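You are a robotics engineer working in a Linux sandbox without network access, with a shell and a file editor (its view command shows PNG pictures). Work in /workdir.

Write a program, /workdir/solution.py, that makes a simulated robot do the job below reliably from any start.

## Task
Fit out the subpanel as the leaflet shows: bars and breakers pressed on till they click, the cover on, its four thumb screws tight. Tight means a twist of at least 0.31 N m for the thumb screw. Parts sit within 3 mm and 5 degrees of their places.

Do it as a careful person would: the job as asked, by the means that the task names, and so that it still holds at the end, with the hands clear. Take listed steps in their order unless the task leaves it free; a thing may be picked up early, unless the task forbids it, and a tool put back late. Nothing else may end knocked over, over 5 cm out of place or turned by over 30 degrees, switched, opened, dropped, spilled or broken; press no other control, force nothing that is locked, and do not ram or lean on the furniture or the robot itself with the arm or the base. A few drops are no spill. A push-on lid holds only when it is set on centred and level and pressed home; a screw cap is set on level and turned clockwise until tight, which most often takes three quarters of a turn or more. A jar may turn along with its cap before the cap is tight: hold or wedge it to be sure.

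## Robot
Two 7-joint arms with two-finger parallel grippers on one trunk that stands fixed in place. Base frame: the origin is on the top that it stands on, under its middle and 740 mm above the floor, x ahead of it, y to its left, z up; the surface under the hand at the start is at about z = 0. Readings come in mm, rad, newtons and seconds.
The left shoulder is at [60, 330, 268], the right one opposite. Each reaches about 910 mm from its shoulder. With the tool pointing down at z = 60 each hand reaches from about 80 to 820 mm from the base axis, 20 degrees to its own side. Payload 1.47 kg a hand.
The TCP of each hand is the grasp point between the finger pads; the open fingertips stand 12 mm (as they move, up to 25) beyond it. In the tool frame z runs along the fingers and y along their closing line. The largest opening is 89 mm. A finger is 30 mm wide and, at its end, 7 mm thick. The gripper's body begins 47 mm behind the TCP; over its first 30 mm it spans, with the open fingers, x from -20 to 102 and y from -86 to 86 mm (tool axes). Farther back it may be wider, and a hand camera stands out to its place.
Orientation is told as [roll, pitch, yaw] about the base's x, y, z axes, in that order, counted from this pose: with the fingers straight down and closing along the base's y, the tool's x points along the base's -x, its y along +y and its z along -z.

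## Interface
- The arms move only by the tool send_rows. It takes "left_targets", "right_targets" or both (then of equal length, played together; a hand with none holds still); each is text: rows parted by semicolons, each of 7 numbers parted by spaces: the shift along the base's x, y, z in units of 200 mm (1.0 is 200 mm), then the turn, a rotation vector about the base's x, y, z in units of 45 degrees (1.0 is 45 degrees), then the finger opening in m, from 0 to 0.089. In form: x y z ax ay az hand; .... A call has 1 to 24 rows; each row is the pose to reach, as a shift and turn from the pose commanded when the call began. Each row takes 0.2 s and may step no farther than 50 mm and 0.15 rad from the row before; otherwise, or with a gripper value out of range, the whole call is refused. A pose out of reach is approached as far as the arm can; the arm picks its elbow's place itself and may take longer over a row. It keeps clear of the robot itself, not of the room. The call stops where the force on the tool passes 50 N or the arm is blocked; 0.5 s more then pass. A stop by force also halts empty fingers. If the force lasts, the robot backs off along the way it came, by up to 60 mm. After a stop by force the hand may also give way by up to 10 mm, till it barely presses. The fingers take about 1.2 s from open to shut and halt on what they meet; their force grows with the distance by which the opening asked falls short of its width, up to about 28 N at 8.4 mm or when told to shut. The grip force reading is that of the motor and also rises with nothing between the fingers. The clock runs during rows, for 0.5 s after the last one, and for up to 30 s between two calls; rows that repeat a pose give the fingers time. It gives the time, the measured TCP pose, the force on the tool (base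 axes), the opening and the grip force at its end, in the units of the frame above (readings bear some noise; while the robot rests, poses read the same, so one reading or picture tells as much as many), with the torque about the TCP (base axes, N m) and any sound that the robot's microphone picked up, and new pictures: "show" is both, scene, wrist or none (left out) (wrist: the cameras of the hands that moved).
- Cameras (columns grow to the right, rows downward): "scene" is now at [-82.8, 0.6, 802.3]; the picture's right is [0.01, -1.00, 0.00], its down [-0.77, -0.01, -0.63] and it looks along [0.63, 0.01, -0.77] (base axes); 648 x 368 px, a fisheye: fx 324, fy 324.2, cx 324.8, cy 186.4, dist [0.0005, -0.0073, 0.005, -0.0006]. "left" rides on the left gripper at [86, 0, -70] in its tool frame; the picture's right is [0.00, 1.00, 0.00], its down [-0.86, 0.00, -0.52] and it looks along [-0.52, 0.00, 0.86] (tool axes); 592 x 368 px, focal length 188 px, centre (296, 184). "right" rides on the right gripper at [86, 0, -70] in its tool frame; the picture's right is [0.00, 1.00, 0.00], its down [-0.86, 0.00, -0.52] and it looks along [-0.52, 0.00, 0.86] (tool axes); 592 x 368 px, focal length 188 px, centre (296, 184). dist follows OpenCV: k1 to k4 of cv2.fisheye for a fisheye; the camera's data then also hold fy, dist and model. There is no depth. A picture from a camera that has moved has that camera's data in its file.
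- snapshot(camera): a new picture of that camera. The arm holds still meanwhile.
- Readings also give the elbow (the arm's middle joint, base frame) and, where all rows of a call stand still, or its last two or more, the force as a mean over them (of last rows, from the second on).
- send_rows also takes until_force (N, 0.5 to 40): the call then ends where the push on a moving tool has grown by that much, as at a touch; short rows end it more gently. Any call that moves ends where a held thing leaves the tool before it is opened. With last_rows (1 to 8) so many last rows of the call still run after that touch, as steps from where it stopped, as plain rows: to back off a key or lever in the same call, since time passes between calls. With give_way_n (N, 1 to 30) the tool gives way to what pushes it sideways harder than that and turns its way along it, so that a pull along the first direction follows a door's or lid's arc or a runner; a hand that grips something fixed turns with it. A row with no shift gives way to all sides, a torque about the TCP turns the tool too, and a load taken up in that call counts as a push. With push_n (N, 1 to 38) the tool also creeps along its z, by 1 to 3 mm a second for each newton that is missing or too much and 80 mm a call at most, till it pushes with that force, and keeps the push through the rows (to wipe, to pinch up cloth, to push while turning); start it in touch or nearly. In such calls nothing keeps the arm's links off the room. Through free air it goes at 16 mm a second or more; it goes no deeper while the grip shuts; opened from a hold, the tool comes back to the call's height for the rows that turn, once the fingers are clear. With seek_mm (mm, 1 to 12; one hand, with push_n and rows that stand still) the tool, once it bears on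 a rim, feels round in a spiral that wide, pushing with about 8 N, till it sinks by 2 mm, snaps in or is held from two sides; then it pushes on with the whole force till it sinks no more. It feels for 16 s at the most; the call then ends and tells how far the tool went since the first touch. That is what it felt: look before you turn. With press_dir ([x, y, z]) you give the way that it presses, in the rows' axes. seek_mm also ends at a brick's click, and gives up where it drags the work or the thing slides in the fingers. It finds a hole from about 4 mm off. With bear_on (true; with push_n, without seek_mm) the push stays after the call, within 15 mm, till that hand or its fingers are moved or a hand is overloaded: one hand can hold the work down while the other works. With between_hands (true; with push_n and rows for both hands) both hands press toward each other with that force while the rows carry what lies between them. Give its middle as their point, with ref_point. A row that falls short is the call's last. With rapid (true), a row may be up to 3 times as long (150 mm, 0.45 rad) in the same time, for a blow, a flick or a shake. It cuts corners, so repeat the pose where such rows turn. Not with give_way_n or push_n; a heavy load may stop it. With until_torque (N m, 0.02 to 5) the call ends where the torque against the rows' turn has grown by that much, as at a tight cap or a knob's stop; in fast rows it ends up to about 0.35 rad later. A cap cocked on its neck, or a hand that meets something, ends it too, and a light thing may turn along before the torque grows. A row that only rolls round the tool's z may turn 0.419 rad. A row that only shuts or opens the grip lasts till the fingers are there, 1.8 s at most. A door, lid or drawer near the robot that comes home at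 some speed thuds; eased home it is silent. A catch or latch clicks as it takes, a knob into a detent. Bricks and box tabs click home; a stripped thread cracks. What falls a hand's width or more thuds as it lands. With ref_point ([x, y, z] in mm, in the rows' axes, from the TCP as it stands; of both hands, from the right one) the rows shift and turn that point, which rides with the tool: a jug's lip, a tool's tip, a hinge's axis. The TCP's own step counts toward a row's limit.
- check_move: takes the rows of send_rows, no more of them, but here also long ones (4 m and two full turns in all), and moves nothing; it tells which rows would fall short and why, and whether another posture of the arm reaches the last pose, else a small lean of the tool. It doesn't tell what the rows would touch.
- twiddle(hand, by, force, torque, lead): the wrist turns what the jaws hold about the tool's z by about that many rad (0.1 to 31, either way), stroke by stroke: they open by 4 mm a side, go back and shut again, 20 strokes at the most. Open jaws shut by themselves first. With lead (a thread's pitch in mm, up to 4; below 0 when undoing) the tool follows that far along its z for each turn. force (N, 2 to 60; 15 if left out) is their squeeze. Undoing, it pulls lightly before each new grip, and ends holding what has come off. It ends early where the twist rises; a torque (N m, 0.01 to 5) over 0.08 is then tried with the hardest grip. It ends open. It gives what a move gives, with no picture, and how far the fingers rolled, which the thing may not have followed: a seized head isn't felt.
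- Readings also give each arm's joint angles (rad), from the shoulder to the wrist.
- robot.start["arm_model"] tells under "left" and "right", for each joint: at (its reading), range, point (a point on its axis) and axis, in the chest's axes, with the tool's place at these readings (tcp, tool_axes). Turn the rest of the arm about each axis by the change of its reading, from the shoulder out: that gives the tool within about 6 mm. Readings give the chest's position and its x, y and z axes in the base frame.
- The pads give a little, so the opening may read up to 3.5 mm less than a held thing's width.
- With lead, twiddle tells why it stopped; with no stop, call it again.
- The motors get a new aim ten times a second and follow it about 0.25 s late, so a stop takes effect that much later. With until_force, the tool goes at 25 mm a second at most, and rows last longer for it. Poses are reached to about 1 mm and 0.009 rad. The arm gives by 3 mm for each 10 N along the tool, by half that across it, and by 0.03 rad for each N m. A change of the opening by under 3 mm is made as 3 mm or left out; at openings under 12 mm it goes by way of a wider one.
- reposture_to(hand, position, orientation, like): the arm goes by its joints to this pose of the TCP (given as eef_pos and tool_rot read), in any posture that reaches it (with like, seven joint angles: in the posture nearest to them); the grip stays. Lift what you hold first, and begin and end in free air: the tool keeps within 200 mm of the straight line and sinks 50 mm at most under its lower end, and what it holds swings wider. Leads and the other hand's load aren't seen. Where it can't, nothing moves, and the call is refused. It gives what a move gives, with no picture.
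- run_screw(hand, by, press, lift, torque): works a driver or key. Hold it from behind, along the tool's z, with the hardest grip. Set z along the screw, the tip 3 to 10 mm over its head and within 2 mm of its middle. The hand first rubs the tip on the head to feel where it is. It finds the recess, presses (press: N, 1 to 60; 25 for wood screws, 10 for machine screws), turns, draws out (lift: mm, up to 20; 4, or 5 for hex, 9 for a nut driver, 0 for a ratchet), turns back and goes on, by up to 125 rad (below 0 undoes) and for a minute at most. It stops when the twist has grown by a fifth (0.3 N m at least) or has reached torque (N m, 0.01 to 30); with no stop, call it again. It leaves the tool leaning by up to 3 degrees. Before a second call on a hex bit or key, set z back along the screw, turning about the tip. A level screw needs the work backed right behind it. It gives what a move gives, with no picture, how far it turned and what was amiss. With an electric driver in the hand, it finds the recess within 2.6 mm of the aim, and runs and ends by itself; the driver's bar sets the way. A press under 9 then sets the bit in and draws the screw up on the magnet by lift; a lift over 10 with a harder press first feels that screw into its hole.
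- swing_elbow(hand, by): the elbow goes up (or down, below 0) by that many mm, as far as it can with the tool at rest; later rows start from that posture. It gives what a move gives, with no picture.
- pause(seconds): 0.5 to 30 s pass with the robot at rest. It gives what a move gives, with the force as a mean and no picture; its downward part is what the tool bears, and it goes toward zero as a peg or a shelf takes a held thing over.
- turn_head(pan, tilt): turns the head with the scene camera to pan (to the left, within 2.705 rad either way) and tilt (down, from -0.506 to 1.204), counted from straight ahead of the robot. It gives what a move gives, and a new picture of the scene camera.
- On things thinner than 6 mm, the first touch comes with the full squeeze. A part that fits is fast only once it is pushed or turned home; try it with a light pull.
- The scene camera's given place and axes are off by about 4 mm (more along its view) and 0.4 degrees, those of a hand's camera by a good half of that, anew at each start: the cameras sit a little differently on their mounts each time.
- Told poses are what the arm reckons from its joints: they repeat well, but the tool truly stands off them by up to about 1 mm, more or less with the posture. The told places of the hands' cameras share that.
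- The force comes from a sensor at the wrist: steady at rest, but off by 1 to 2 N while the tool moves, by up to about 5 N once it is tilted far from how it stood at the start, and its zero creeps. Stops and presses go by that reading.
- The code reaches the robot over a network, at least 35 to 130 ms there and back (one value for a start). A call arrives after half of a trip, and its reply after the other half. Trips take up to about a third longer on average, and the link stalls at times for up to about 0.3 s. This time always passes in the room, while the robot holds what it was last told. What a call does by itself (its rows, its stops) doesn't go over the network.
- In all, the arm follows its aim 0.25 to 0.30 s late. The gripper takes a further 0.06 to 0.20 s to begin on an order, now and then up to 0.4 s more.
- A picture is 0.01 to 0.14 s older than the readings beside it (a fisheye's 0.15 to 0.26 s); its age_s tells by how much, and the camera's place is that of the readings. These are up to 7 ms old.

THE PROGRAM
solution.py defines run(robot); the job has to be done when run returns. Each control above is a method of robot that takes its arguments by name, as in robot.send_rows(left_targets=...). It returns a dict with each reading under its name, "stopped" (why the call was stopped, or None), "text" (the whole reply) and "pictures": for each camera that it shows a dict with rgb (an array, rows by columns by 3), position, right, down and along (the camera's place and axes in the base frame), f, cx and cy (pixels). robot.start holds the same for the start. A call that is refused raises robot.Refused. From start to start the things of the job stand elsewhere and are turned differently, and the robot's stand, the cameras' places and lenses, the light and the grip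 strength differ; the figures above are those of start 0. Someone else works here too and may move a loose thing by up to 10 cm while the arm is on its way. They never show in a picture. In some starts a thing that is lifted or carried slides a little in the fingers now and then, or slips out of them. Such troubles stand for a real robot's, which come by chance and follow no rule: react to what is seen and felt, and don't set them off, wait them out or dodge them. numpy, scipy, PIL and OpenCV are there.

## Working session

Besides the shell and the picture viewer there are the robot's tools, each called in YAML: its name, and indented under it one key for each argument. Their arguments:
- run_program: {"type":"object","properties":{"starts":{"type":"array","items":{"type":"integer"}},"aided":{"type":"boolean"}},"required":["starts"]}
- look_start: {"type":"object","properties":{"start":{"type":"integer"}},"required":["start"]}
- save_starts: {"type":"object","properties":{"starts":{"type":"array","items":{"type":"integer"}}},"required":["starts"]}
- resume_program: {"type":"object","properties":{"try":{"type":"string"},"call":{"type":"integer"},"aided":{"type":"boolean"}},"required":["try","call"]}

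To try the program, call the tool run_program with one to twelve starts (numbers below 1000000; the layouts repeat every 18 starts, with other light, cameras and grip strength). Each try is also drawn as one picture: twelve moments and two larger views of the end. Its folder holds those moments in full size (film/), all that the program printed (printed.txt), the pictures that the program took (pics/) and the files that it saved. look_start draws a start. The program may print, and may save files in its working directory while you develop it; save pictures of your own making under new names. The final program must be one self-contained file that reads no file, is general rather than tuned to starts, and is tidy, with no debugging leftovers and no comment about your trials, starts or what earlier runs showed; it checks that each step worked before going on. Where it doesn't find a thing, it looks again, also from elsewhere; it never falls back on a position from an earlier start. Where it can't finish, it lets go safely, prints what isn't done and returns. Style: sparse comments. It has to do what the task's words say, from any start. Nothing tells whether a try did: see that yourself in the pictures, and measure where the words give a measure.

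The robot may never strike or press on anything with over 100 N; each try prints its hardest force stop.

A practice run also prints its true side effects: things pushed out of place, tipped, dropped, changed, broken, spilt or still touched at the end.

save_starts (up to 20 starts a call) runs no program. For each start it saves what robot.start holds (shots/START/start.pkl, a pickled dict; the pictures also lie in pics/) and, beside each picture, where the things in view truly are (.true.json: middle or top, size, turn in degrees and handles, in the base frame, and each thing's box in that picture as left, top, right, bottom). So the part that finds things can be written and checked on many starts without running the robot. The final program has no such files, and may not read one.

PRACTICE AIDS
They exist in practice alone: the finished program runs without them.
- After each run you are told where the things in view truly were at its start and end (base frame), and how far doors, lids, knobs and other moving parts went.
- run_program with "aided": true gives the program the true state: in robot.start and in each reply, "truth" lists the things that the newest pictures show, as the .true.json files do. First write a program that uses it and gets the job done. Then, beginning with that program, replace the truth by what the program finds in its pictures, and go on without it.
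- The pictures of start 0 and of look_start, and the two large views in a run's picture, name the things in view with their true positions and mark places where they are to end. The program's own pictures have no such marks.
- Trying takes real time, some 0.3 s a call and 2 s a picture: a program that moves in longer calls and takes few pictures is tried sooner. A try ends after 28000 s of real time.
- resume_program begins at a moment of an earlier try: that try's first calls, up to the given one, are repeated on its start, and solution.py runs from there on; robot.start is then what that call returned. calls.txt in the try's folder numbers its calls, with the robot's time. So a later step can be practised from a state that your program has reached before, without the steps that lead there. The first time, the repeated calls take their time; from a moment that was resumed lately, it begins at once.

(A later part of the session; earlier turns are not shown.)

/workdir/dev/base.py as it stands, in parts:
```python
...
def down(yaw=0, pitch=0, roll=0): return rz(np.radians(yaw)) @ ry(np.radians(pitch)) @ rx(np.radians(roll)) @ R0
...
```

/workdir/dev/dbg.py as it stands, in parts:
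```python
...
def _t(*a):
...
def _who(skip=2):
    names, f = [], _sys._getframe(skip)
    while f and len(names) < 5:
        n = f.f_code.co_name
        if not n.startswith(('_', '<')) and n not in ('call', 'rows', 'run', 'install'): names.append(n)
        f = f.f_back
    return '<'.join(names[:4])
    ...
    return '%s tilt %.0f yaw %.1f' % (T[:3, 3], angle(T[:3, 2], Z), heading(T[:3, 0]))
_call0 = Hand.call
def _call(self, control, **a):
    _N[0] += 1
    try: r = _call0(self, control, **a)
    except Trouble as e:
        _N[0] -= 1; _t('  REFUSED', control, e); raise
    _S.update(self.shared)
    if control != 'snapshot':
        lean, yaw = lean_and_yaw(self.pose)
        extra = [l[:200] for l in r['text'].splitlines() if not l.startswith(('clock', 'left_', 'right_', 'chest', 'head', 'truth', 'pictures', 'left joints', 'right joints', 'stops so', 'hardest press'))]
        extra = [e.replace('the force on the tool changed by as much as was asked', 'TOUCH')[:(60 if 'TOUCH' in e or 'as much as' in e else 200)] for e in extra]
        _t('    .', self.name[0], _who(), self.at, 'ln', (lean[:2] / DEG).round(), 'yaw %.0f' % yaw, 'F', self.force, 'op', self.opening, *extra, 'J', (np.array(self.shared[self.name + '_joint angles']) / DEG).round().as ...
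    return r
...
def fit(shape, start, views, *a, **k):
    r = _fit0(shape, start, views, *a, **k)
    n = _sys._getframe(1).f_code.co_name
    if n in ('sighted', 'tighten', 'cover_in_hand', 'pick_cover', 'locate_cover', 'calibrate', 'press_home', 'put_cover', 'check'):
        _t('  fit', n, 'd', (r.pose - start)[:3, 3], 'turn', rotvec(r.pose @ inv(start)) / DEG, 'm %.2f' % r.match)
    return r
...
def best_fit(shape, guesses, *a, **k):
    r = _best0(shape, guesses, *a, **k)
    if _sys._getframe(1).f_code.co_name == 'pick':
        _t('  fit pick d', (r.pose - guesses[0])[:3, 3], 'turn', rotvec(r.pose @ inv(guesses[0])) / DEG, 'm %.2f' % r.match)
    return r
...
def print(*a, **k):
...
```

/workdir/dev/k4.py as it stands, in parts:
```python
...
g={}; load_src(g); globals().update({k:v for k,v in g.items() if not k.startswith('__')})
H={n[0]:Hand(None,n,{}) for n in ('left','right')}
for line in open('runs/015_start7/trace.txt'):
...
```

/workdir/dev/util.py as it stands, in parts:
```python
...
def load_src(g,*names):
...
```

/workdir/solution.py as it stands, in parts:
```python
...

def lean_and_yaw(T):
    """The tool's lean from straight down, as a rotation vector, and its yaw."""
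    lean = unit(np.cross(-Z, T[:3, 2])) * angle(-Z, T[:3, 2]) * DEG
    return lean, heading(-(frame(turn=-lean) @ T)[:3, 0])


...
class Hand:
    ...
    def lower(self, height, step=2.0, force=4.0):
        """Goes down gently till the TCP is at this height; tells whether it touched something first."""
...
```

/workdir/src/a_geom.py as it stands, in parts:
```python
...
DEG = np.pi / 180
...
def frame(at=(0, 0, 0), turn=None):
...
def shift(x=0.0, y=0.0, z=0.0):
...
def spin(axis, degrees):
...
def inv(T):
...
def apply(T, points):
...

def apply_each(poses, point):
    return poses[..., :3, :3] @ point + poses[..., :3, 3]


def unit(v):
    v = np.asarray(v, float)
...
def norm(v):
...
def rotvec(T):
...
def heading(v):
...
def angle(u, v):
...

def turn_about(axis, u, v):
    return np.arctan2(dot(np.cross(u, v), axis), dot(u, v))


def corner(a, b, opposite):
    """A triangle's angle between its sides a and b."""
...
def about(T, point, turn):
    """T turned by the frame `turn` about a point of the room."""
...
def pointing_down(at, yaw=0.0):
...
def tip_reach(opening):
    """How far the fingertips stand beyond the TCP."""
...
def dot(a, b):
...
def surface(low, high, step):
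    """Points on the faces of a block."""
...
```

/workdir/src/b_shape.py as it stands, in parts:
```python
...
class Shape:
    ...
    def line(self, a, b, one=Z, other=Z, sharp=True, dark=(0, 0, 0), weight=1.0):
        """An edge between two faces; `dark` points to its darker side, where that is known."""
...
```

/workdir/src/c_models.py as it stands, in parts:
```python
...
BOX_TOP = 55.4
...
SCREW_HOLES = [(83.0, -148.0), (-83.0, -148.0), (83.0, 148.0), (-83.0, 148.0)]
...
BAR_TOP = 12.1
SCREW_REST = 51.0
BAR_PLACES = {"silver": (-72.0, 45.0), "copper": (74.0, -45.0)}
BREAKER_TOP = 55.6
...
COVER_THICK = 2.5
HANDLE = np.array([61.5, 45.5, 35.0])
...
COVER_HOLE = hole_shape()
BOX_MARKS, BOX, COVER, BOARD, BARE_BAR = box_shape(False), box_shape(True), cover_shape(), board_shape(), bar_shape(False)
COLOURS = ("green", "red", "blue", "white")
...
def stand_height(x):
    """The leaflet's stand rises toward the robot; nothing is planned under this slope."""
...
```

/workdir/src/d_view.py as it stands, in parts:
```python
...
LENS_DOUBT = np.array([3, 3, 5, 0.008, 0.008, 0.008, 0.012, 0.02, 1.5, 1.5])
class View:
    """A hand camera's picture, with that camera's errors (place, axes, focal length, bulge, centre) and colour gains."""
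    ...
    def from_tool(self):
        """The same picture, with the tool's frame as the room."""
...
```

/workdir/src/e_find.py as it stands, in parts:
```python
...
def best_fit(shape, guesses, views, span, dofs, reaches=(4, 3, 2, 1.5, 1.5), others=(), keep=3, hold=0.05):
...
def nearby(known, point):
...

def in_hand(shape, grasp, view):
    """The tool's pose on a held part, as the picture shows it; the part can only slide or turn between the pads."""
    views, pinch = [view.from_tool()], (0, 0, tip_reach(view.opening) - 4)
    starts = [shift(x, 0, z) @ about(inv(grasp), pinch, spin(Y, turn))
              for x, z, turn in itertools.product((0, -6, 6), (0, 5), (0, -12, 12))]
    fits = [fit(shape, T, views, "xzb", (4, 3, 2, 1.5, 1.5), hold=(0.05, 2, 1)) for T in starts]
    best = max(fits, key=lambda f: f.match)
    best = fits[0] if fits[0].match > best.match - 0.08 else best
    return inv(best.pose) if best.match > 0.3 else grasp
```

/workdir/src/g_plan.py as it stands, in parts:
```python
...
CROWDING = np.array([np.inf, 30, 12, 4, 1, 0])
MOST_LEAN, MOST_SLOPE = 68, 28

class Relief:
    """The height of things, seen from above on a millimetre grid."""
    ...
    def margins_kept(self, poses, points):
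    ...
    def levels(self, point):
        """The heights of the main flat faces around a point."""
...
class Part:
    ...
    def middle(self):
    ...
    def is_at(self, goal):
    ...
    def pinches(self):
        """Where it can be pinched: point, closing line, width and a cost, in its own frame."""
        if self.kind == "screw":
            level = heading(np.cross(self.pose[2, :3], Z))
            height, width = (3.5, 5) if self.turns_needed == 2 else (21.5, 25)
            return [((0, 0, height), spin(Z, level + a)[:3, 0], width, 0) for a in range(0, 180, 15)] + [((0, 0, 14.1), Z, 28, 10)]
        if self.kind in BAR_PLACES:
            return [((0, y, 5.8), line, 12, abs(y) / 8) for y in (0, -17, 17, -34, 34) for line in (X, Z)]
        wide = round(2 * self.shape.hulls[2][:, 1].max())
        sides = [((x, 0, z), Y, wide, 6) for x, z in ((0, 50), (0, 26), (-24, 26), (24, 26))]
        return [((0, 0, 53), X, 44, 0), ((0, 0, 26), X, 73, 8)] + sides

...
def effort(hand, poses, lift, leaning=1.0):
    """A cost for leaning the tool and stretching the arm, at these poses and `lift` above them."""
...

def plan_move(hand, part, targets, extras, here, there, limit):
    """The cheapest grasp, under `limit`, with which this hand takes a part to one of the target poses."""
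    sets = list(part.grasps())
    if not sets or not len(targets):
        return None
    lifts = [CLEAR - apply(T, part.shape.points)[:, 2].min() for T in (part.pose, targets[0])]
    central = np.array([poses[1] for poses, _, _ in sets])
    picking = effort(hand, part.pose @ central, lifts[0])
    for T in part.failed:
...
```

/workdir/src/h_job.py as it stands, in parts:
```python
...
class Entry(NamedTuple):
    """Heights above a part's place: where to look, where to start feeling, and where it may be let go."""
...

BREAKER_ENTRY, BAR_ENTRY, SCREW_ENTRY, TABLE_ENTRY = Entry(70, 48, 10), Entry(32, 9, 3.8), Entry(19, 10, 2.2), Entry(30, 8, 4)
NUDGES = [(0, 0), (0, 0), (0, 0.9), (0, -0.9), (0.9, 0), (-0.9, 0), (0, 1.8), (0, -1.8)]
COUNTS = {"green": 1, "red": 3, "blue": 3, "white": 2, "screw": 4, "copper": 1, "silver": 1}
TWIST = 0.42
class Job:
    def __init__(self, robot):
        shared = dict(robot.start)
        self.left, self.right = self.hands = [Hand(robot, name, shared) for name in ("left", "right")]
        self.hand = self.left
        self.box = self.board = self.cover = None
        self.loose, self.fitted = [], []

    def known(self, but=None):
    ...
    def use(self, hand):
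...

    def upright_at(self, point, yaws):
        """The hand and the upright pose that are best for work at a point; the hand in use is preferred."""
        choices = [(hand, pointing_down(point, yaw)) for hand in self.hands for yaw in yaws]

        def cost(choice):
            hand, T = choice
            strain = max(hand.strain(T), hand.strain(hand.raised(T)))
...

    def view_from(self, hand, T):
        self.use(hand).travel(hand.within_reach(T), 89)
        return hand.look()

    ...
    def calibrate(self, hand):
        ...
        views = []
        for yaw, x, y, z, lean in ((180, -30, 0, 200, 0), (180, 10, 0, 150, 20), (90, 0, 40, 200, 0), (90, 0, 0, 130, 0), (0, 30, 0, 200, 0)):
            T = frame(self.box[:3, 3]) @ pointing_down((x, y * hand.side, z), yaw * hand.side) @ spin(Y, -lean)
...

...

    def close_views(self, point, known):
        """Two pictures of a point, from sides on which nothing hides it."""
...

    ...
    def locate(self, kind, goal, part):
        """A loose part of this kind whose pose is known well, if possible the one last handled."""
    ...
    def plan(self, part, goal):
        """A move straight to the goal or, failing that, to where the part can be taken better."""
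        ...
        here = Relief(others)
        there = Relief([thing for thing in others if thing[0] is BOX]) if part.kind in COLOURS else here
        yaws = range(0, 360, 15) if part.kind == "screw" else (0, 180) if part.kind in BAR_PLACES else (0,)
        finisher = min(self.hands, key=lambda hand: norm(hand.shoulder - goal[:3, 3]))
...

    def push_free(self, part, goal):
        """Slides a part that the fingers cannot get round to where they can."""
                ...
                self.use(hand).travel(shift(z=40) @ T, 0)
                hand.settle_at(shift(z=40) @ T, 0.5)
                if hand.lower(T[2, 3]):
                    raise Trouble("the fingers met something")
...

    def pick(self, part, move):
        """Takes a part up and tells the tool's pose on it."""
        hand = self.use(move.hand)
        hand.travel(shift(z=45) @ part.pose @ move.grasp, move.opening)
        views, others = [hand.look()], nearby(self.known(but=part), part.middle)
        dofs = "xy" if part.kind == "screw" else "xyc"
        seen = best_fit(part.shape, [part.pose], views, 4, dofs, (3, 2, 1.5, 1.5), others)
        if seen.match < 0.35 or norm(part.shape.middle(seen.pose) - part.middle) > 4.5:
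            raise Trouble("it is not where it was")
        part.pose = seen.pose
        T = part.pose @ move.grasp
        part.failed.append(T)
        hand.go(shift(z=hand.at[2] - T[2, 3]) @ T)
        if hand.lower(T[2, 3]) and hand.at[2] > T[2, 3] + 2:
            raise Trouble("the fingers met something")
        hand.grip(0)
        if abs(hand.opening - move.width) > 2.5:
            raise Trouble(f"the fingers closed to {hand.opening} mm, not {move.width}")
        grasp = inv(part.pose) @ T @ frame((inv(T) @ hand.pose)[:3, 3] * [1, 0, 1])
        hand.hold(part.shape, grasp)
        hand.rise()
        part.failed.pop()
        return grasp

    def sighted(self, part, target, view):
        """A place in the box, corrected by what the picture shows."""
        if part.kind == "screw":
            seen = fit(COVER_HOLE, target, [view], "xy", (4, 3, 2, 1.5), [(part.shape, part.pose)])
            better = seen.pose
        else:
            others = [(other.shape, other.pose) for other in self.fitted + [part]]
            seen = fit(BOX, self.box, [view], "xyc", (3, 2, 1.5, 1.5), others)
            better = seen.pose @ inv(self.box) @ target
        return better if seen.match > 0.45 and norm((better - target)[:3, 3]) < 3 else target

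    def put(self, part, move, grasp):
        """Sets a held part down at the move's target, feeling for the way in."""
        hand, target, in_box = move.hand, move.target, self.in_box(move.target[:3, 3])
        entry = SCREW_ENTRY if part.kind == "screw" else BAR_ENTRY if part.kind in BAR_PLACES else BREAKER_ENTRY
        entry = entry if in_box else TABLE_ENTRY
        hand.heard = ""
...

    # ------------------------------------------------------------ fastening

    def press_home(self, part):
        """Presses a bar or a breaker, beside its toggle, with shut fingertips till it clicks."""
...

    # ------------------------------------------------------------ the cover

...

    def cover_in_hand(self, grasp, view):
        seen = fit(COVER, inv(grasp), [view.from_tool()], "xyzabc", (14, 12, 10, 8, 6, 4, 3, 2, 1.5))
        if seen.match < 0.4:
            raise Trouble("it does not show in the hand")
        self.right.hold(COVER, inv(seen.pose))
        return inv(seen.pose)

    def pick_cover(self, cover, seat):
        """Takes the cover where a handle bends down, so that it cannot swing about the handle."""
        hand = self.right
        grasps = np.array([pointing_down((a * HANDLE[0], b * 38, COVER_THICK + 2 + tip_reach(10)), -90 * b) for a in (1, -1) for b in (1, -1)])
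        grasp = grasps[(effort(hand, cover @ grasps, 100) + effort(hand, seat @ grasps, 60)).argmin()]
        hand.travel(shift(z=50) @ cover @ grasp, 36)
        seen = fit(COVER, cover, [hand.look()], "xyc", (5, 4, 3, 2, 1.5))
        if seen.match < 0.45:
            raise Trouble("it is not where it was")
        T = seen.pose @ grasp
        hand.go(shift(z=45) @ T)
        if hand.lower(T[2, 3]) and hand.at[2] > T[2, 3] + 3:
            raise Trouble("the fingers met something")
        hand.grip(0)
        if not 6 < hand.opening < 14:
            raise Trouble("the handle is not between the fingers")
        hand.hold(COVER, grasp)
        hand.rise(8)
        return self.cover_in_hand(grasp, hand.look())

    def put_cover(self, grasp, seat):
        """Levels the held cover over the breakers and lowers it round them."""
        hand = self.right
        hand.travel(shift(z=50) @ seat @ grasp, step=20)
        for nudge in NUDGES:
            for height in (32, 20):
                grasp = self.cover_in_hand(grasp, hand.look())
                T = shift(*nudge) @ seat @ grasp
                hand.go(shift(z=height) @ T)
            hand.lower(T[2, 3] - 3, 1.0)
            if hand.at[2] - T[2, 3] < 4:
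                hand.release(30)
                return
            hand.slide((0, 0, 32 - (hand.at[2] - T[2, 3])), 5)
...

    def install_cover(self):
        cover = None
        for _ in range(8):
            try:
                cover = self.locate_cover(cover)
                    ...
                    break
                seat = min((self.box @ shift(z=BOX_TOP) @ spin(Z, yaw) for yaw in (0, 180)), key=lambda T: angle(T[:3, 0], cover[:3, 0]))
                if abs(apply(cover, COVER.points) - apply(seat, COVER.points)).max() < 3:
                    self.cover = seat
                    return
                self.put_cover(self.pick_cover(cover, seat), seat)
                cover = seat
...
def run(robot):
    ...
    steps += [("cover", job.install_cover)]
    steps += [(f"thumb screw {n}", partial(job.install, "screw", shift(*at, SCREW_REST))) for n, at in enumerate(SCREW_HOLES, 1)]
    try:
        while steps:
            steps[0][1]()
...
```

```bash
cd /workdir && cp -r src src_v1 && cat > src/f_hand.py <<'E'


# ---------------------------------------------------------------- hands

UPPER_ARM, FOREARM, WRIST = np.array([(52.5, 0, 293), (-77.5, 0, 342.5), (-76, 0, 246.8)])
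CLEAR = 104.0  # everything on the table stays under this height
STILL = (0, 0, 0)


class Trouble(Exception):
    """A step did not go as planned."""


class Slipped(Trouble):
    """A held thing has left the fingers."""


@cache
def finger_points(width, opening):
    """The room that the fingers sweep between two openings, in the tool's frame."""
    tip = tip_reach(width)
    one = np.vstack([surface((-15, width / 2, tip - 9), (15, opening / 2 + 7.3, tip), 3.8),
                     surface((-15, width / 2, tip - 40), (15, opening / 2 + 13, tip - 9), 5)])
    return np.vstack([one, one * [1, -1, 1]])


@cache
def body_points(opening):
    tip, link, knuckle = tip_reach(opening), opening / 2 + 26, 54 + 0.38 * opening
    blocks = [((-12, -link, tip - 53), (12, link, tip - 42), 10), ((-10, -knuckle, -75), (10, knuckle, tip - 56), 12),
              ((-23, -53, -90), (23, 53, -46), 12), ((-33, -54, -190), (33, 54, -90), 22),
              ((60, -17, -100), (103, 17, -64), 12), ((-56, -20, -119), (-33, 20, -82), 14),
              ((-50, -50, -300), (50, 50, -190), 34)]
    return np.vstack([surface(*block) for block in blocks])


class Hand:
    def __init__(self, robot, name, shared):
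        self.robot, self.name, self.shared = robot, name, shared
        self.side = 1 if name == "left" else -1
        self.shoulder = np.array([60.0, 330.0 * self.side, 268.0])
        self.mirror = np.resize([-self.side, 1], 7)
        # The left shoulder's housing faces the leaflet; rolling the upper arm turns it away.
        self.swivel = 22 * DEG if name == "left" else 0.0
        self.lens, self.gain = np.zeros(len(LENS_DOUBT)), np.ones(3)
        self.asked = 89.0
        self.load, self.width = np.zeros((0, 3)), 0.0

    def call(self, control, **arguments):
        try:
            reply = getattr(self.robot, control)(**arguments)
        except self.robot.Refused as why:
            raise Trouble(f"{control} was refused: {why}")
        self.shared.update(reply)
        heard = "".join(line for line in reply["text"].splitlines() if line.startswith("heard"))
        self.shared["latched"] += heard.count("snap") + heard.count("click") - heard.count("pop")
        return reply

    @property
    def pose(self):
        turn = Rotation.from_euler("xyz", self.shared[self.name + "_tool_rot"]).as_rotvec()
        return frame(self.shared[self.name + "_eef_pos"], turn) @ spin(Y, 180)

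    @property
    def at(self):
        return self.pose[:3, 3]

    @property
    def opening(self):
        return self.shared[self.name + "_opening"]

    @property
    def force(self):
        return np.array(self.shared[self.name + "_ft_force"], float)

    @property
    def joints(self):
        return np.array(self.shared[self.name + "_joint angles"]) / DEG * self.mirror

    def posture(self, poses):
        """For tool poses, with the elbow up: the wrist's place and the joint angles in degrees."""
        x, z = poses[..., :3, 0], poses[..., :3, 2]
        wrist = foot = poses[..., :3, 3] - WRIST[2] * z
        kink = np.arctan2(UPPER_ARM[0], UPPER_ARM[2]) - np.arctan2(FOREARM[0], FOREARM[2])
        for _ in range(7):
            way = wrist - self.shoulder
            elbow = np.pi + kink - corner(norm(UPPER_ARM), norm(FOREARM), np.linalg.norm(way, axis=-1))
            ahead = UPPER_ARM[0] + FOREARM[0] * np.cos(elbow) + FOREARM[2] * np.sin(elbow)
            along = UPPER_ARM[2] - FOREARM[0] * np.sin(elbow) + FOREARM[2] * np.cos(elbow)
            reach = np.hypot(way[..., 0], way[..., 1])
            aside = np.arcsin((ahead * np.sin(self.swivel) / reach).clip(-1, 1))
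            pan = np.arctan2(way[..., 1], way[..., 0]) - aside
            shoulder = np.arctan2(reach * np.cos(aside), way[..., 2]) - np.arctan2(ahead * np.cos(self.swivel), along)
            out = blend(X, Y, pan)
            upper = blend(Z, out, shoulder)
            front = blend(blend(out, -Z, shoulder), np.cross(Z, out), self.swivel)
            forearm = blend(upper, front, elbow)
            offset = unit(forearm - z * dot(forearm, z)[..., None])
            wrist = foot + WRIST[0] * offset
        roll, bend = turn_about(forearm, np.cross(upper, front), np.cross(forearm, z)), np.arccos(dot(forearm, z).clip(-1, 1))
        return wrist, np.stack([pan, shoulder, 0 * pan + self.swivel, elbow, roll, bend, turn_about(z, offset, x)], -1) / DEG

    def tool_at(self, joints):
        T = frame(self.shoulder)
        for axis, degrees, link in zip((Z, Y) * 4, joints, (0, 0, UPPER_ARM, FOREARM, 0, WRIST, 0)):
            T = T @ spin(axis, degrees) @ frame(link)
        return T @ spin(Z, 180)

    def strain(self, poses):
        """Above 1 where a joint would be near its limit, or the upper arm or the wrist near the leaflet's stand."""
        wrist, joints = self.posture(poses)
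        pan, shoulder, _, elbow, roll, bend, twist = np.moveaxis(joints, -1, 0)
        stoop = 1 + (shoulder - np.interp(-self.side * pan, [5, 20, 35, 55], [44, 49, 50, 56])) / 150
        low = (stand_height(wrist[..., 0] - 110) + 70) / np.maximum(wrist[..., 2], 1)
        return np.max([stoop, 1 + (52 - elbow) / 200, elbow / 155, abs(roll) / 105, abs(bend - 82) / 60, abs(twist) / 148, low], 0)

    def within_reach(self, T):
        inward = unit((self.shoulder - T[:3, 3]) * [1, 1, 0])
        poses = np.array([frame(k * inward) @ T for k in range(0, 200, 10)])
        return poses[self.strain(poses).clip(0.98).argmin()]

    def move(self, control, **arguments):
        """Tells why a moving call was stopped, if it was."""
        stopped = self.call(control, **arguments)["stopped"]
        if len(self.load) and ("left the tool" in (stopped or "") or self.opening < 0.5 * self.width):
            self.load = self.load[:0]
            raise Slipped("it slipped out of the fingers")
        return stopped

    def rows(self, shifts, opening=None, **options):
        self.asked = self.asked if opening is None else float(np.clip(opening, 0, 89))
        text = ";".join(" ".join(f"{v:.6f}" for v in (*np.array(way) / 200, *STILL, self.asked / 1000)) for way in shifts)
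        return self.move("send_rows", **{self.name + "_targets": text}, **options)

    def slide(self, way, step=25.0, opening=None, **options):
        n = int(np.clip(np.ceil(norm(way) / step), 1, 24))
        return self.rows([np.array(way, float) * (i + 1) / n for i in range(n)], opening, **options)

    def ease_to(self, height, step=2.0, force=4.0):
        """Goes gently down or up till the TCP is at this height; tells whether it met something first."""
        way = height - self.at[2]
        legs = int(np.ceil(abs(way) / (24 * step)))
        return any(self.slide(way / legs * Z, step, until_force=force) for _ in range(legs))

    def swing(self, T):
        """Goes straight by the joints to a pose, in the planned posture."""
        turn = Rotation.from_matrix((T @ spin(Y, 180))[:3, :3]).as_euler("xyz")
        like = self.posture(T)[1] * self.mirror * DEG
        stopped = self.move("reposture_to", hand=self.name, position=list(T[:3, 3]), orientation=list(turn), like=list(like))
        if stopped or norm(self.at - T[:3, 3]) > 4:
            raise Trouble(f"the {self.name} hand does not get to {np.round(T[:3, 3])}")

    def too_low(self, T):
        """By how much a pose has to be lifted for the gripper and its load to be above everything."""
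        return max(0, CLEAR - apply(T, np.vstack([finger_points(0, 40), body_points(60), self.load]))[:, 2].min())

    def rise(self, step=25.0):
        if self.too_low(self.pose) > 3:
            self.slide(self.too_low(self.pose) * Z, step)

    def travel(self, T, opening=None):
        """Goes up, over everything and carefully down to a pose."""
        self.rise()
        above = shift(z=self.too_low(T)) @ T
        for _ in range(4):
            poses = [self.tool_at(joints) for joints in np.linspace(self.joints, self.posture(above)[1], 11)]
            dip = max(map(self.too_low, poses))
            if dip < 6:
                break
            self.swing(shift(z=dip + 10) @ poses[5])
        self.swing(above)
        if opening is not None and abs(opening - self.asked) > 1:
            self.grip(opening)
        if above[2, 3] - T[2, 3] > 3 and self.ease_to(T[2, 3], 5, 6):
            raise Trouble(f"the {self.name} hand met something on its way down")

    def unwind(self):
        """Takes the arm to its waiting place, with the elbow up and the wrist in the middle of its range."""
        if self.at[2] < 320:
            self.slide((0, 0, 330 - self.at[2]), 40)
        self.swing(pointing_down((450, 330 * self.side, 330), 180))

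    def park(self):
        T = pointing_down((420, 470 * self.side, 280), 150 * self.side)
        if norm(self.at - T[:3, 3]) > 20:
            self.travel(T)

    def press(self, lowest, most=46.0):
        """Presses down in steps till a click is heard; the arm's sideways creep under load is steered against."""
        out, rest, latched = unit((self.at - self.shoulder) * [1, 1, 0]), self.force, self.shared["latched"]
        for _ in range(16):
            load = self.force - rest
            if self.shared["latched"] > latched or self.force[2] > most - 1.5 or self.at[2] < lowest:
                break
            depth = min(5.0, 0.6 * (most - self.force[2]))
            if self.slide(-depth * (Z + 0.27 * out * (load[2] > 1)) + 0.2 * load * [1, 1, 0]):
                break

    def seek(self):
        self.rows([STILL] * 2, push_n=5, seek_mm=3, press_dir=[0, 0, -1])

    def grip(self, opening):
        self.rows([STILL], opening)

    def hold(self, shape, grasp):
        self.load, self.width = apply(inv(grasp), shape.points), self.opening

    def release(self, opening):
        self.load = self.load[:0]
        self.grip(opening)

    def look(self):
        picture = self.call("snapshot", camera=self.name)["pictures"][self.name]
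        return View(picture, self.pose, self.opening, self.lens, self.gain)
E
python3 - <<'E'
p='/workdir/src/a_geom.py'; s=open(p).read()
s=s.replace('''def apply_each(poses, point):
    return poses[..., :3, :3] @ point + poses[..., :3, 3]


''','')
s=s.replace('''def turn_about(''','''def blend(u, v, radians):
    """u turned toward v, which is square to it."""
    radians = np.asarray(radians)[..., None]
    return u * np.cos(radians) + v * np.sin(radians)


def turn_about(''')
open(p,'w').write(s)
p='/workdir/dev/dbg.py'; s=open(p).read()
s=s.replace("_call0 = Hand.call","""def lean_and_yaw(T):
    lean = unit(np.cross(-Z, T[:3, 2])) * angle(-Z, T[:3, 2]) * DEG
    return lean, heading(-(frame(turn=-lean) @ T)[:3, 0])
_call0 = Hand.call""")
s=s.replace("('call', 'rows', 'run', 'install')","('call', 'rows', 'run', 'install', 'move', 'slide', 'carry')")
s=s.replace("'F', self.force, 'op'","'F', self.force, *(['T', (1000 * np.array(self.shared[self.name + '_torque'])).round()] if r['stopped'] else []), 'op'")
s=s.replace("'sighted', 'tighten'","'sighted', 'track_box', 'tighten'")
s=s.replace("if _sys._getframe(1).f_code.co_name == 'pick':\n        _t('  fit pick d'","if _sys._getframe(1).f_code.co_name in ('pick', 'track_box'):\n        _t('  fit', _sys._getframe(1).f_code.co_name, 'd'")
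open(p,'w').write(s)
E
sed -i 's/H={n\[0\]:Hand(None,n,{})/H={n[0]:Hand(None,n,{})/' dev/k4.py; python3 dev/k4.py | tail -9; python3 - <<'E'
import sys; sys.path.insert(0,'/workdir/dev')
from util import *
g={}; load_src(g); globals().update({k:v for k,v in g.items() if not k.startswith('__')})
for n in ('left','right'):
    h=Hand(None,n,{}); 
    for z in (45,95,150):
        out=[]
        for hd in (-20,-10,0,10,20,30,45,60):
            r=np.arange(300,760,5.); a=-h.side*hd*DEG
            P=np.array([pointing_down((60+k*np.cos(a),h.shoulder[1]+k*np.sin(a),z),180+a/DEG) for k in r]); out.append(r[h.strain(P)<=1].max())
        print(n,z,out)
E
```

```text
r fk 3 0 ik 0.0 0.0 [ 22. -13. -42. 122.  -9.  68. -46.] [-23. -10.   0. 122.  -0.  68. -53.] 0.79
l fk 2 0 ik 0.0 0.0 [  2.   5.  -2. 107.  -0.  68.  90.] [-21.   5.  22. 107.  -2.  68.  92.] 0.72
l fk 4 1 ik 0.0 0.0 [ 64.  13. -69. 107.  13.  69.  26.] [-21.   5.  22. 107.  -2.  68.  38.] 0.72
l fk 4 1 ik 0.0 0.0 [ 58.  11. -62. 107.  10.  69.  -7.] [-21.   5.  22. 107.  -2.  68.   2.] 0.72
l fk 2 0 ik 0.0 0.0 [ 48.   8. -51. 107.   7.  68. -95.] [-21.   5.  22. 107.  -2.  68. -88.] 0.72
l fk 7 1 ik 0.0 0.0 [ -1.  39. -53.  94.  34.  65. -63.] [-60.  29.  22.  95. -12.  58. -34.] 0.82
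951 [[0.   0.  ]
 [0.16 0.  ]
 [0.49 0.  ]]
left 45 [np.float64(620.0), np.float64(625.0), np.float64(640.0), np.float64(645.0), np.float64(650.0), np.float64(660.0), np.float64(675.0), np.float64(675.0)]
left 95 [np.float64(640.0), np.float64(640.0), np.float64(655.0), np.float64(665.0), np.float64(665.0), np.float64(675.0), np.float64(690.0), np.float64(690.0)]
left 150 [np.float64(655.0), np.float64(655.0), np.float64(665.0), np.float64(675.0), np.float64(675.0), np.float64(680.0), np.float64(690.0), np.float64(690.0)]
right 45 [np.float64(630.0), np.float64(630.0), np.float64(630.0), np.float64(640.0), np.float64(655.0), np.float64(660.0), np.float64(670.0), np.float64(685.0)]
right 95 [np.float64(650.0), np.float64(650.0), np.float64(650.0), np.float64(660.0), np.float64(670.0), np.float64(675.0), np.float64(685.0), np.float64(695.0)]
right 150 [np.float64(665.0), np.float64(665.0), np.float64(665.0), np.float64(670.0), np.float64(680.0), np.float64(680.0), np.float64(690.0), np.float64(690.0)]
```

```bash
cd /workdir && python3 - <<'E'
p='/workdir/src/h_job.py'; s=open(p).read()
def rep(a,b,cnt=1):
    global s
    assert s.count(a)>=1,a
    s=s.replace(a,b) if cnt==0 else s.replace(a,b,cnt)
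def between(a,b,new):
    global s
    i=s.index(a); j=s.index(b,i); s=s[:i]+new+s[j:]
between('BREAKER_ENTRY, BAR_ENTRY','COUNTS =','''BREAKER_ENTRY, BAR_ENTRY, SCREW_ENTRY, TABLE_ENTRY = Entry(68, 47, 5), Entry(32, 9, 3.8), Entry(19, 10, 2.2), Entry(30, 8, 4)
NUDGES = (0.9, -0.9, 1.8, -1.8, 0, 2.7, -2.7)
''')
rep('shared = dict(robot.start)','self.shared = shared = dict(robot.start, latched=0)')
between('    def upright_at','    def view_from','''    def upright_at(self, point, yaws, ease=0.92):
        """The hand and the upright pose that are best for work at a point; the hand in use is preferred."""
        choices = [(hand, pointing_down(point, yaw)) for hand in self.hands for yaw in yaws]

        def cost(choice):
            hand, T = choice
            strain = max(hand.strain(T), hand.strain(shift(z=hand.too_low(T)) @ T))
            return max(strain, ease) + 0.04 * (hand is not self.hand) + 0.003 * norm(rotvec(T @ inv(hand.pose)))
        return min(choices, key=cost)

''')
rep('(0, 30, 0, 200, 0))','(30, 30, 0, 200, 0))')
rep('''    def close_views(''','''    def track_box(self, view, span=6, more=()):
        """Follows the box, with all that is in it, to where a picture shows it."""
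        shape, start = (BOX, self.box) if self.cover is None else (COVER, self.cover)
        others = [(part.shape, part.pose) for part in self.fitted + list(more)]
        guesses = [start @ spin(Z, yaw) for yaw in np.arange(-(span // 10), span // 10 + 1) * 2]
        seen = fit(shape, start, [view], "xyc", (3, 2, 1.5, 1.5), others)
        if seen.match < 0.6:
            seen = max(seen, best_fit(shape, guesses, [view], span, "xyc", others=others), key=lambda f: f.match)
        if seen.match < 0.4:
            return False
        moved = seen.pose @ inv(start)
        for part in self.fitted + [part for part in self.loose if self.in_box(part.middle) and part not in more]:
            part.pose = moved @ part.pose
        self.box, self.cover = moved @ self.box, None if self.cover is None else seen.pose
        return True

    def refind_box(self):
        for y in (0, 60, -60):
            hand, T = self.upright_at(self.box[:3, 3] + (-20, y, 240), [180])
            if self.track_box(self.view_from(hand, T), 45):
                return
        raise Trouble("the box is not where it was")

    def close_views(''')
rep('''        there = Relief([thing for thing in others if thing[0] is BOX]) if part.kind in COLOURS else here
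''','''        sunk = [(shape, T if shape is BOX else shift(z=-MOST_DROP) @ T) for shape, T in others]
        there = Relief(sunk) if part.kind in COLOURS else here
''')
rep('''                hand.settle_at(shift(z=40) @ T, 0.5)
''','')
between('    def pick(self','    # ------------------------------------------------------------ fastening','''    def pick(self, part, move):
        """Takes a part up and tells the tool's pose on it."""
        hand = self.use(move.hand)
        hand.travel(shift(z=45) @ part.pose @ move.grasp, move.opening)
        views, others = [hand.look()], nearby(self.known(but=part), part.middle)
        dofs = "xy" if part.kind == "screw" else "xyc"
        seen = best_fit(part.shape, [part.pose], views, 4, dofs, (3, 2, 1.5, 1.5), others)
        if seen.match < 0.35 or norm(part.shape.middle(seen.pose) - part.middle) > 4.5:
            raise Trouble("it is not where it was")
        part.pose = seen.pose
        T = part.pose @ move.grasp
        part.failed.append(T)
        hand.swing(shift(z=42) @ T)
        if hand.ease_to(T[2, 3]) and hand.at[2] > T[2, 3] + 2:
            raise Trouble("the fingers met something")
        hand.grip(0)
        if abs(hand.opening - move.width) > 2.5:
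            raise Trouble(f"the fingers closed to {hand.opening} mm, not {move.width}")
        grasp = inv(part.pose) @ T @ frame((inv(T) @ hand.pose)[:3, 3] * [1, 0, 1])
        hand.hold(part.shape, grasp)
        return grasp

    def lift(self, hand):
        """Draws a held thing gently off its place, giving way sideways where it sticks."""
        height = hand.at[2] + 14
        for _ in range(4):
            rest = hand.force
            if not hand.ease_to(height, 1.5, 5):
                hand.rise(12)
                return
            hand.slide(0.3 * (hand.force - rest) * [1, 1, 0] - Z)
        raise Trouble("it sticks where it is")

    def aim(self, part, hand, place, grasp, height):
        """Brings a held part right over a place in the box by sight; tells that place and the tool's pose on the part."""
        for _ in range(3):
            view = hand.look()
            held = grasp if part.kind == "screw" else in_hand(part.shape, grasp, view)
            hand.hold(part.shape, held)
            part.pose = hand.pose @ inv(held)
            if not self.track_box(view, more=[part]):
                raise Trouble("the box does not show where it was")
            target = self.box @ place
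            if part.kind == "screw":
                hole = fit(COVER_HOLE, target, [view], "xy", (3, 2, 1.5), [(part.shape, part.pose)])
                target = hole.pose if hole.match > 0.45 and norm((hole.pose - target)[:3, 3]) < 2.5 else target
            T = shift(z=height) @ target @ held
            near = norm(rotvec(T @ inv(hand.pose))) < 0.05 and norm((T[:3, 3] - hand.at)[:2]) < 4
            hand.swing(T)
            if near:
                break
        return target, held

    def feel_in(self, part, hand, T, entry, stop=-2.0):
        """Lowers a held part till the tool is `stop` above T, feeling for the way in where it catches."""
        def arrived():
            hand.ease_to(T[2, 3] + stop, 1.4 if entry is BREAKER_ENTRY else 1.0)
            return hand.at[2] - T[2, 3] < max(entry.free, stop + 1.5)
        if hand.ease_to(T[2, 3] + entry.feel, 4, 5):
            return False
        if arrived():
            return True
        if entry is BREAKER_ENTRY:
            for nudge in NUDGES:
                aside = (T[:3, 3] + nudge * self.box[:3, 1] - hand.at) * [1, 1, 0]
                hand.rows([2 * Z, 2 * Z + aside])
                if arrived():
                    return True
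        elif entry is not TABLE_ENTRY:
            for _ in range(2):
                hand.seek()
                if hand.at[2] - T[2, 3] < entry.free:
                    return True
        return False

    def put(self, part, move, grasp):
        """Sets a held part down at the move's target."""
        hand, target, in_box = move.hand, move.target, self.in_box(move.target[:3, 3])
        entry = SCREW_ENTRY if part.kind == "screw" else BAR_ENTRY if part.kind in BAR_PLACES else BREAKER_ENTRY
        entry, place, held, stop = entry if in_box else TABLE_ENTRY, inv(self.box) @ target, grasp, -2.0
        hand.travel(shift(z=entry.look) @ target @ grasp)
        for _ in range(2):
            if in_box:
                target, held = self.aim(part, hand, place, grasp, entry.look)
            elif part.kind != "screw":
                held = in_hand(part.shape, grasp, hand.look())
                hand.swing(shift(z=entry.look) @ target @ held)
            T = target @ held
            if entry is BREAKER_ENTRY:
                stop = clearance(Relief([(other.shape, other.pose) for other in self.fitted]), T, move)
            if self.feel_in(part, hand, T, entry, stop):
                hand.release(move.release)
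                part.pose, part.sure, part.failed = target, in_box, []
                return
            hand.ease_to(T[2, 3] + entry.look, 3, 8)
        raise Trouble("it does not go into its place")

    def carry(self, part, move):
        """Takes a part to the move's target or, failing that, back to where it was."""
        part.sure, hand = False, move.hand
        grasp = self.pick(part, move)
        origin = part.pose
        try:
            self.lift(hand)
            try:
                self.put(part, move, grasp)
            except Slipped:
                raise
            except Trouble:
                hand.travel(shift(z=20) @ origin @ grasp)
                in_hole = part.kind == "screw" and part.turns_needed == 0
                self.feel_in(part, hand, origin @ grasp, SCREW_ENTRY if in_hole else TABLE_ENTRY)
                hand.release(move.opening)
                part.pose = origin
                raise
        except Slipped:
            part.pose, part.failed = hand.pose @ inv(grasp), []
            below = Relief(self.known(but=part)).levels(part.middle)[0]
            part.pose = shift(z=below - apply(part.pose, part.shape.points)[:, 2].min()) @ part.pose
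            for other in self.loose:
                other.sure &= norm(other.middle - part.middle) > 110
            raise

    def let_go(self):
        """Sets down what a hand holds, opens it a little and lifts it clear."""
        hand = self.hand
        if len(hand.load):
            with suppress(Slipped):
                hand.ease_to(hand.at[2] - apply(hand.pose, hand.load)[:, 2].min(), 2)
        if hand.asked < 3 < hand.opening:
            hand.release(hand.opening + 6)
        hand.rise()

''')
between('    def press_home','    # ------------------------------------------------------------ the cover','''    def press_on(self, part):
        """Presses a bar, or a breaker beside its toggle, with shut fingertips."""
        spot, turn = ((0, 0, BAR_TOP), 90) if part.kind in BAR_PLACES else ((-19, 0, BREAKER_TOP), 0)
        yaw = heading(self.box[:3, 0]) + turn
        self.hand.rise()
        hand, T = self.upright_at(apply(part.pose, spot) + tip_reach(0) * Z, (yaw, yaw + 180))
        self.use(hand).travel(shift(z=16) @ T, 0)
        sits = hand.ease_to(T[2, 3] - 4, 1.2) and hand.at[2] < T[2, 3] + 5
        if sits:
            hand.press(T[2, 3] - 5)
        hand.slide((0, 0, 30))
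        if not sits:
            raise Trouble("it does not sit in its place")

    def press_home(self, *more):
        """Presses the nearest bars and breakers till each of them has been heard to latch; one may spring up again."""
        parts = [part for part in self.fitted + list(more) if part.kind != "screw"]
        centre = more[0].middle if more else self.hand.at
        for part in sorted(parts, key=lambda part: norm(part.middle - centre)):
            if self.shared["latched"] < len(parts) and (self.cover is None or part.kind in COLOURS):
                self.press_on(part)
        if self.shared["latched"] < len(parts):
            raise Trouble("it did not click")

    def tighten(self, part):
        """Turns a screw that stands in its hole down till it is tight, and checks that its knob has come down."""
        self.hand.rise()
        point = apply(part.pose, (0, 0, 16.5 + tip_reach(25)))
        hand, _ = self.upright_at(point, [180], 0.88)
        T = pointing_down(point, heading(point - hand.shoulder) + 180)
        self.use(hand).travel(shift(z=30) @ T, 37)
        seen = fit(part.shape, part.pose, [hand.look()], "xy", (3, 2, 1.5, 1.5))
        pose = seen.pose if seen.match > 0.45 and norm((seen.pose - part.pose)[:3, 3]) < 2.5 else part.pose
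        T = frame((pose - part.pose)[:3, 3]) @ T
        hand.swing(shift(z=20) @ T)
        if hand.ease_to(T[2, 3]) and hand.at[2] > T[2, 3] + 2:
            raise Trouble("the fingers met something")
        for _ in range(3):
            stopped = hand.move("twiddle", hand=hand.name, by=31, force=15, torque=TWIST, lead=1.0)
            if stopped:
                break
        hand.slide((0, 0, 30), opening=40)
        hand.swing(shift(z=30) @ T)
        seen = fit(part.shape, shift(z=-2) @ pose, [hand.look()], "z", (4, 3, 2, 1.5, 1.5))
        if "torque asked for" not in (stopped or "") or (seen.match > 0.45 and seen.pose[2, 3] > SCREW_REST - 1.2):
            raise Trouble("it does not turn down tight")

    def install(self, kind, place):
        """Brings a part of this kind to a place in the box and fastens it there."""
        part, misfit = None, False
        for _ in range(16):
            try:
                part = self.locate(kind, self.box @ place, part)
                if part is None:
                    break
                there = part.is_at(self.box @ place)
                move = self.plan(part, self.box @ place) if misfit or not there else None
                if move:
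                    self.carry(part, move)
                elif not there:
                    self.push_free(part, self.box @ place)
                misfit = part.is_at(self.box @ place)
                if misfit:
                    part.pose, part.sure = self.box @ place, False
                    self.tighten(part) if kind == "screw" else self.press_home(part)
                    self.loose.remove(part)
                    self.fitted.append(part)
                    return
            except Trouble as why:
                print(f"{kind}: {why}; trying again")
                if part:
                    part.sure = False
                self.let_go()
                if self.in_box(self.hand.at, 30) or "box" in str(why):
                    self.refind_box()
        raise Trouble("it could not be fitted" if part else "it was not found")

''')
between('    def cover_in_hand','    def install_cover','''    def cover_in_hand(self, grasp, view):
        """The tool's pose on the held cover, which may have sagged about the line between the fingertips."""
        fits = [fit(COVER, about(inv(grasp), 5 * Z, spin(Y, sag)), [view.from_tool()], "xyzabc", (10, 8, 6, 4, 3, 2, 1.5))
                for sag in (0, 6, 12, 18, 24, -6)]
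        seen = max(fits, key=lambda f: f.match)
        if seen.match < 0.45:
            raise Trouble("it does not show in the hand")
        self.right.hold(COVER, inv(seen.pose))
        return inv(seen.pose)

    def pick_cover(self, cover, seat):
        """Takes the cover where a handle bends down, so that it cannot swing about the handle."""
        hand = self.right
        grasps = np.array([pointing_down((a * HANDLE[0], b * 35, COVER_THICK + 1 + tip_reach(10)), -90 * b) for a in (1, -1) for b in (1, -1)])
        grasp = grasps[(effort(hand, cover @ grasps, 100) + effort(hand, seat @ grasps, 60)).argmin()]
        hand.travel(shift(z=50) @ cover @ grasp, 36)
        seen = fit(COVER, cover, [hand.look()], "xyc", (5, 4, 3, 2, 1.5))
        if seen.match < 0.45:
            raise Trouble("it is not where it was")
        T = seen.pose @ grasp
        hand.swing(shift(z=45) @ T)
        if hand.ease_to(T[2, 3]) and hand.at[2] > T[2, 3] + 3:
            raise Trouble("the fingers met something")
        hand.grip(0)
        if not 6 < hand.opening < 14:
            raise Trouble("the handle is not between the fingers")
        hand.hold(COVER, grasp)
        self.lift(hand)
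        for _ in range(2):
            grasp = self.cover_in_hand(grasp, hand.look())
            hand.rise(8)
        return grasp

    def put_cover(self, grasp, place):
        """Levels the held cover over the breakers and lowers it round them."""
        hand = self.right
        hand.slide(15 * Z, 8)
        hand.travel(shift(z=65) @ self.box @ place @ grasp)
        for nudge in ((0, 0), (0, 0), (1, 0), (-1, 0), (0, 1), (0, -1)):
            for height in (34, 26):
                grasp = self.cover_in_hand(grasp, hand.look())
                T = shift(*nudge) @ self.box @ place @ grasp
                hand.swing(shift(z=height) @ T)
            hand.ease_to(T[2, 3] - 3, 1.0)
            if hand.at[2] - T[2, 3] < 4:
                hand.release(30)
                return
            hand.ease_to(T[2, 3] + 34, 2, 8)
        raise Trouble("it does not go round the breakers")

''')
rep('''                seat = min((self.box @ shift(z=BOX_TOP) @ spin(Z, yaw) for yaw in (0, 180)), key=lambda T: angle(T[:3, 0], cover[:3, 0]))
''','''                place = shift(z=BOX_TOP) @ spin(Z, 180 * (angle(self.box[:3, 0], cover[:3, 0]) > 90))
                seat = self.box @ place
''')
rep('self.put_cover(self.pick_cover(cover, seat), seat)','self.put_cover(self.pick_cover(cover, seat), place)')
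rep('''    def install_cover(self):
        cover = None
''','''    def install_cover(self):
        cover = None
        self.track_box(self.view_from(self.right, pointing_down(self.box[:3, 3] + (0, 20, 190), -90)))
''')
rep('''enumerate(SCREW_HOLES, 1)]
''','''enumerate(SCREW_HOLES, 1)]
    steps += [("all breakers latched", job.press_home)]
''')
rep('hand.lower(','hand.ease_to(',0)
open(p,'w').write(s)

p='/workdir/src/g_plan.py'; s=open(p).read()
rep('MOST_LEAN, MOST_SLOPE = 68, 28','MOST_LEAN, MOST_SLOPE, MOST_DROP = 68, 28, 9.0')
rep('return [((0, 0, 53), X, 44, 0), ((0, 0, 26), X, 73, 8)] + sides','return [((0, 0, 47), X, 44, 0), ((0, 0, 53), X, 44, 3), ((0, 0, 26), X, 73, 8)] + sides')
rep('''def plan_move(''','''def clearance(relief, T, move):
    """How far above a pose the tool has to stop for the fingers to stay off the things beside it."""
    lifts = np.arange(-3, 2 * MOST_DROP, 0.5)
    kept = relief.margins_kept(np.array([shift(z=lift) @ T for lift in lifts]), finger_points(move.width, move.release))
    return lifts[(kept >= 2).argmax()] + 0.7


def plan_move(''')
open(p,'w').write(s)

p='/workdir/src/e_find.py'; s=open(p).read()
i=s.index('def in_hand(')
s=s[:i]+'''def in_hand(shape, grasp, view):
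    """The tool's pose on a held part, as the picture shows it; the part can only slide or turn between the pads."""
    views, pinch = [view.from_tool()], (0, 0, tip_reach(view.opening) - 4)
    best = fit(shape, inv(grasp), views, "xzb", (3, 2, 1.5, 1.5), hold=(0.05, 4, 4))
    if best.match < 0.5:
        starts = [shift(x, 0, z) @ about(inv(grasp), pinch, spin(Y, turn))
                  for x, z, turn in itertools.product((0, -5, 5), (0, 4), (0, -10, 10))]
        other = max((fit(shape, T, views, "xzb", (4, 3, 2, 1.5, 1.5)) for T in starts), key=lambda f: f.match)
        best = other if other.match > best.match + 0.15 else best
    return inv(best.pose) if best.match > 0.3 else grasp
'''
open(p,'w').write(s)
E
grep -n "settle_at\|\.go(\|raised\|\.heard\|clicked\|sighted" src/*.py; cat dev/p1.py
```

```text
import sys,time; sys.path.insert(0,'/workdir/dev')
from data import *
load_src(globals())
P=pickle.load(open('v/parts.pkl','rb'))
class Rb: start={}
def show(m,part):
    a,b=part.pose@m.grasp,m.target@m.grasp
    f=lambda T:'%d/%d'%(angle(T[:3,2],-Z),lean_and_yaw(T)[1])
    return '%s c%d %s>%s w%d+%d@(%d,%d,%d)'%(m.hand.name[0],m.cost,f(a),f(b),m.width,m.opening-m.width,*m.target[:3,3])
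for s in eval(sys.argv[1]):
    if s not in P: continue
    job=Job(Rb); job.box,job.board,parts=P[s]; job.loose=[]
    for k,T in parts:
        q=squared_up(k,T,[0,17.7]); job.loose.append(Part(k,T if q is None else q))
    steps=[(m,shift(*at,BAR_SEAT)) for m,at in BAR_PLACES.items()]+[(c,shift(0,(n-5.5)*SLOT_PITCH,BREAKER_SEAT)) for c,n in BREAKER_STEPS]+[('screw',shift(*at,SCREW_REST)) for at in SCREW_HOLES]
    print('start',s); t0=time.time(); worst=0
    for k,place in steps:
        if k=='screw': job.cover=job.box@shift(z=BOX_TOP)
        goal=job.box@place; ps=[p for p in job.loose if p.kind==k]
        if not ps: continue
        part=min(ps,key=lambda p: norm(p.middle-goal[:3,3])+300*p.turns_needed); o=['%s t%d'%(k,angle(part.pose[:3,2],Z))]; big=False
        for i in range(5):
            t=time.time()
            m=job.plan(part,goal)
            if m is None:
                big=True; st=part.pose
                for T,way in itertools.islice(pushes(job.left,part,Relief(job.known(but=part))),8):
                    part.pose=frame(way)@st
                    if job.plan(part,goal): o.append('push %s from %s yaw %d'%(way.round(),T[:3,3].round(),lean_and_yaw(T)[1])); break
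                else: o.append('no room'); break
                continue
            worst=max(worst,time.time()-t); o.append(show(m,part)); part.pose=m.target; job.hand=m.hand; big|=m.cost>(22 if k=='screw' else 12)
            if part.is_at(goal): break
        job.loose.remove(part); job.fitted.append(part); job.hand=job.left
        if big or len(sys.argv)>2: print('  ',' | '.join(o))
    print('   %.0fs worst %.1f'%(time.time()-t0,worst))
```

```bash
cd /workdir && python3 - <<'E'
p='/workdir/src/h_job.py'; s=open(p).read()
def rep(a,b):
    global s
    assert s.count(a)==1,a
    s=s.replace(a,b)
rep('''                hand.travel(shift(z=20) @ origin @ grasp)
''','''                part.pose = origin
                hand.travel(shift(z=20) @ origin @ grasp)
''')
rep('''                hand.release(move.opening)
                part.pose = origin
''','''                hand.release(move.opening)
''')
rep('''                if move:
                    self.carry(part, move)
''','''                misfit = False
                if move:
                    self.carry(part, move)
''')
rep('''                misfit = part.is_at(self.box @ place)
                if misfit:
                    part.pose, part.sure = self.box @ place, False
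''','''                if part.is_at(self.box @ place):
                    part.pose, part.sure, misfit = self.box @ place, False, True
''')
open(p,'w').write(s)
p='/workdir/dev/p1.py'; s=open(p).read()
rep("class Rb:","""def lean_and_yaw(T):
    lean = unit(np.cross(-Z, T[:3, 2])) * angle(-Z, T[:3, 2]) * DEG
    return lean, heading(-(frame(turn=-lean) @ T)[:3, 0])
class Rb:""")
rep("big|=m.cost>(22 if k=='screw' else 12)","big|=m.cost>(30 if k=='screw' else 30)")
open(p,'w').write(s)
E
(timeout 560 python3 dev/p1.py "range(0,9)" > /tmp/a.txt 2>&1 &  timeout 560 python3 dev/p1.py "range(9,18)" > /tmp/b.txt 2>&1; wait); cat /tmp/a.txt /tmp/b.txt | cut -c1-210
```

```text
start 0
   copper t0 | l c37 7/90>7/89 w12+12@(571,-165,29)
   screw t56 | l c55 4/179>60/-105 w25+12@(415,28,51)
   11s worst 1.6
start 1
   screw t180 | l c202 0/164>0/-45 w5+12@(498,421,28) | l c196 29/-29>60/-75 w5+12@(502,407,12) | l c70 37/-75>52/-105 w25+12@(414,27,51)
   14s worst 2.1
start 2
   silver t89 | l c149 37/-57>52/-135 w12+12@(647,443,45) | l c32 52/-45>37/89 w12+12@(425,-74,29)
   copper t27 | l c44 15/140>22/89 w12+12@(571,-164,29)
   screw t180 | l c206 0/165>0/165 w5+12@(583,187,45) | l c200 0/165>0/165 w5+12@(583,187,45) | l c200 0/165>0/165 w5+12@(583,187,45) | l c200 0/165>0/165 w5+12@(583,187,45) | l c200 0/165>0/165 w5+12@(583,187,
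   21s worst 2.1
start 3
   12s worst 1.3
start 4
   screw t89 | push [30. -0.  0.] from [566. 168.  35.] yaw 89 | l c205 14/89>15/89 w25+6@(531,338,30) | l c40 59/-90>29/-150 w25+12@(413,127,50)
   16s worst 1.3
start 5
   copper t0 | l c37 7/122>7/90 w12+12@(572,-164,29)
   screw t85 | no room
   screw t180 | l c202 0/165>0/165 w5+12@(512,425,28) | l c168 29/-165>61/113 w5+12@(509,258,30) | l c41 59/-75>29/-149 w25+12@(414,28,50)
   15s worst 1.7
start 6
   copper t0 | l c36 7/99>7/90 w12+12@(571,-164,29)
   11s worst 1.5
start 7
   9s worst 1.1
start 8
   silver t90 | no room
   copper t0 | l c36 7/90>7/90 w12+12@(572,-164,29)
   10s worst 1.2
start 9
   screw t180 | l c211 7/-164>7/119 w5+12@(494,526,28) | l c165 29/119>61/113 w5+12@(491,360,30) | l c40 67/-75>22/-150 w25+12@(416,129,51)
   14s worst 1.7
start 10
   copper t0 | no room
   screw t89 | no room
   15s worst 1.4
start 11
   10s worst 1.2
start 12
   screw t89 | l c178 0/-132>0/89 w25+12@(563,349,30) | l c40 59/-90>29/-149 w25+12@(414,127,50)
   11s worst 1.2
start 13
   13s worst 1.1
start 14
   silver t84 | l c139 24/86>60/-120 w12+12@(657,490,45) | l c32 52/-30>37/90 w12+12@(424,-25,29)
   copper t92 | no room
   screw t56 | l c31 18/-44>37/-149 w25+12@(413,77,50)
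   13s worst 1.4
start 15
   copper t0 | l c35 7/-128>7/90 w12+12@(571,-165,29)
   screw t89 | l c177 0/89>0/-90 w25+12@(537,248,30) | l c40 59/-90>29/-149 w25+12@(414,27,50)
   12s worst 1.3
start 17
   screw t180 | l c204 0/165>0/165 w5+12@(530,473,28) | l c200 0/165>0/165 w5+12@(530,473,28) | l c200 0/165>0/165 w5+12@(530,473,28) | l c200 0/165>0/165 w5+12@(530,473,28) | l c200 0/165>0/165 w5+12@(530,473,
   17s worst 1.7
```

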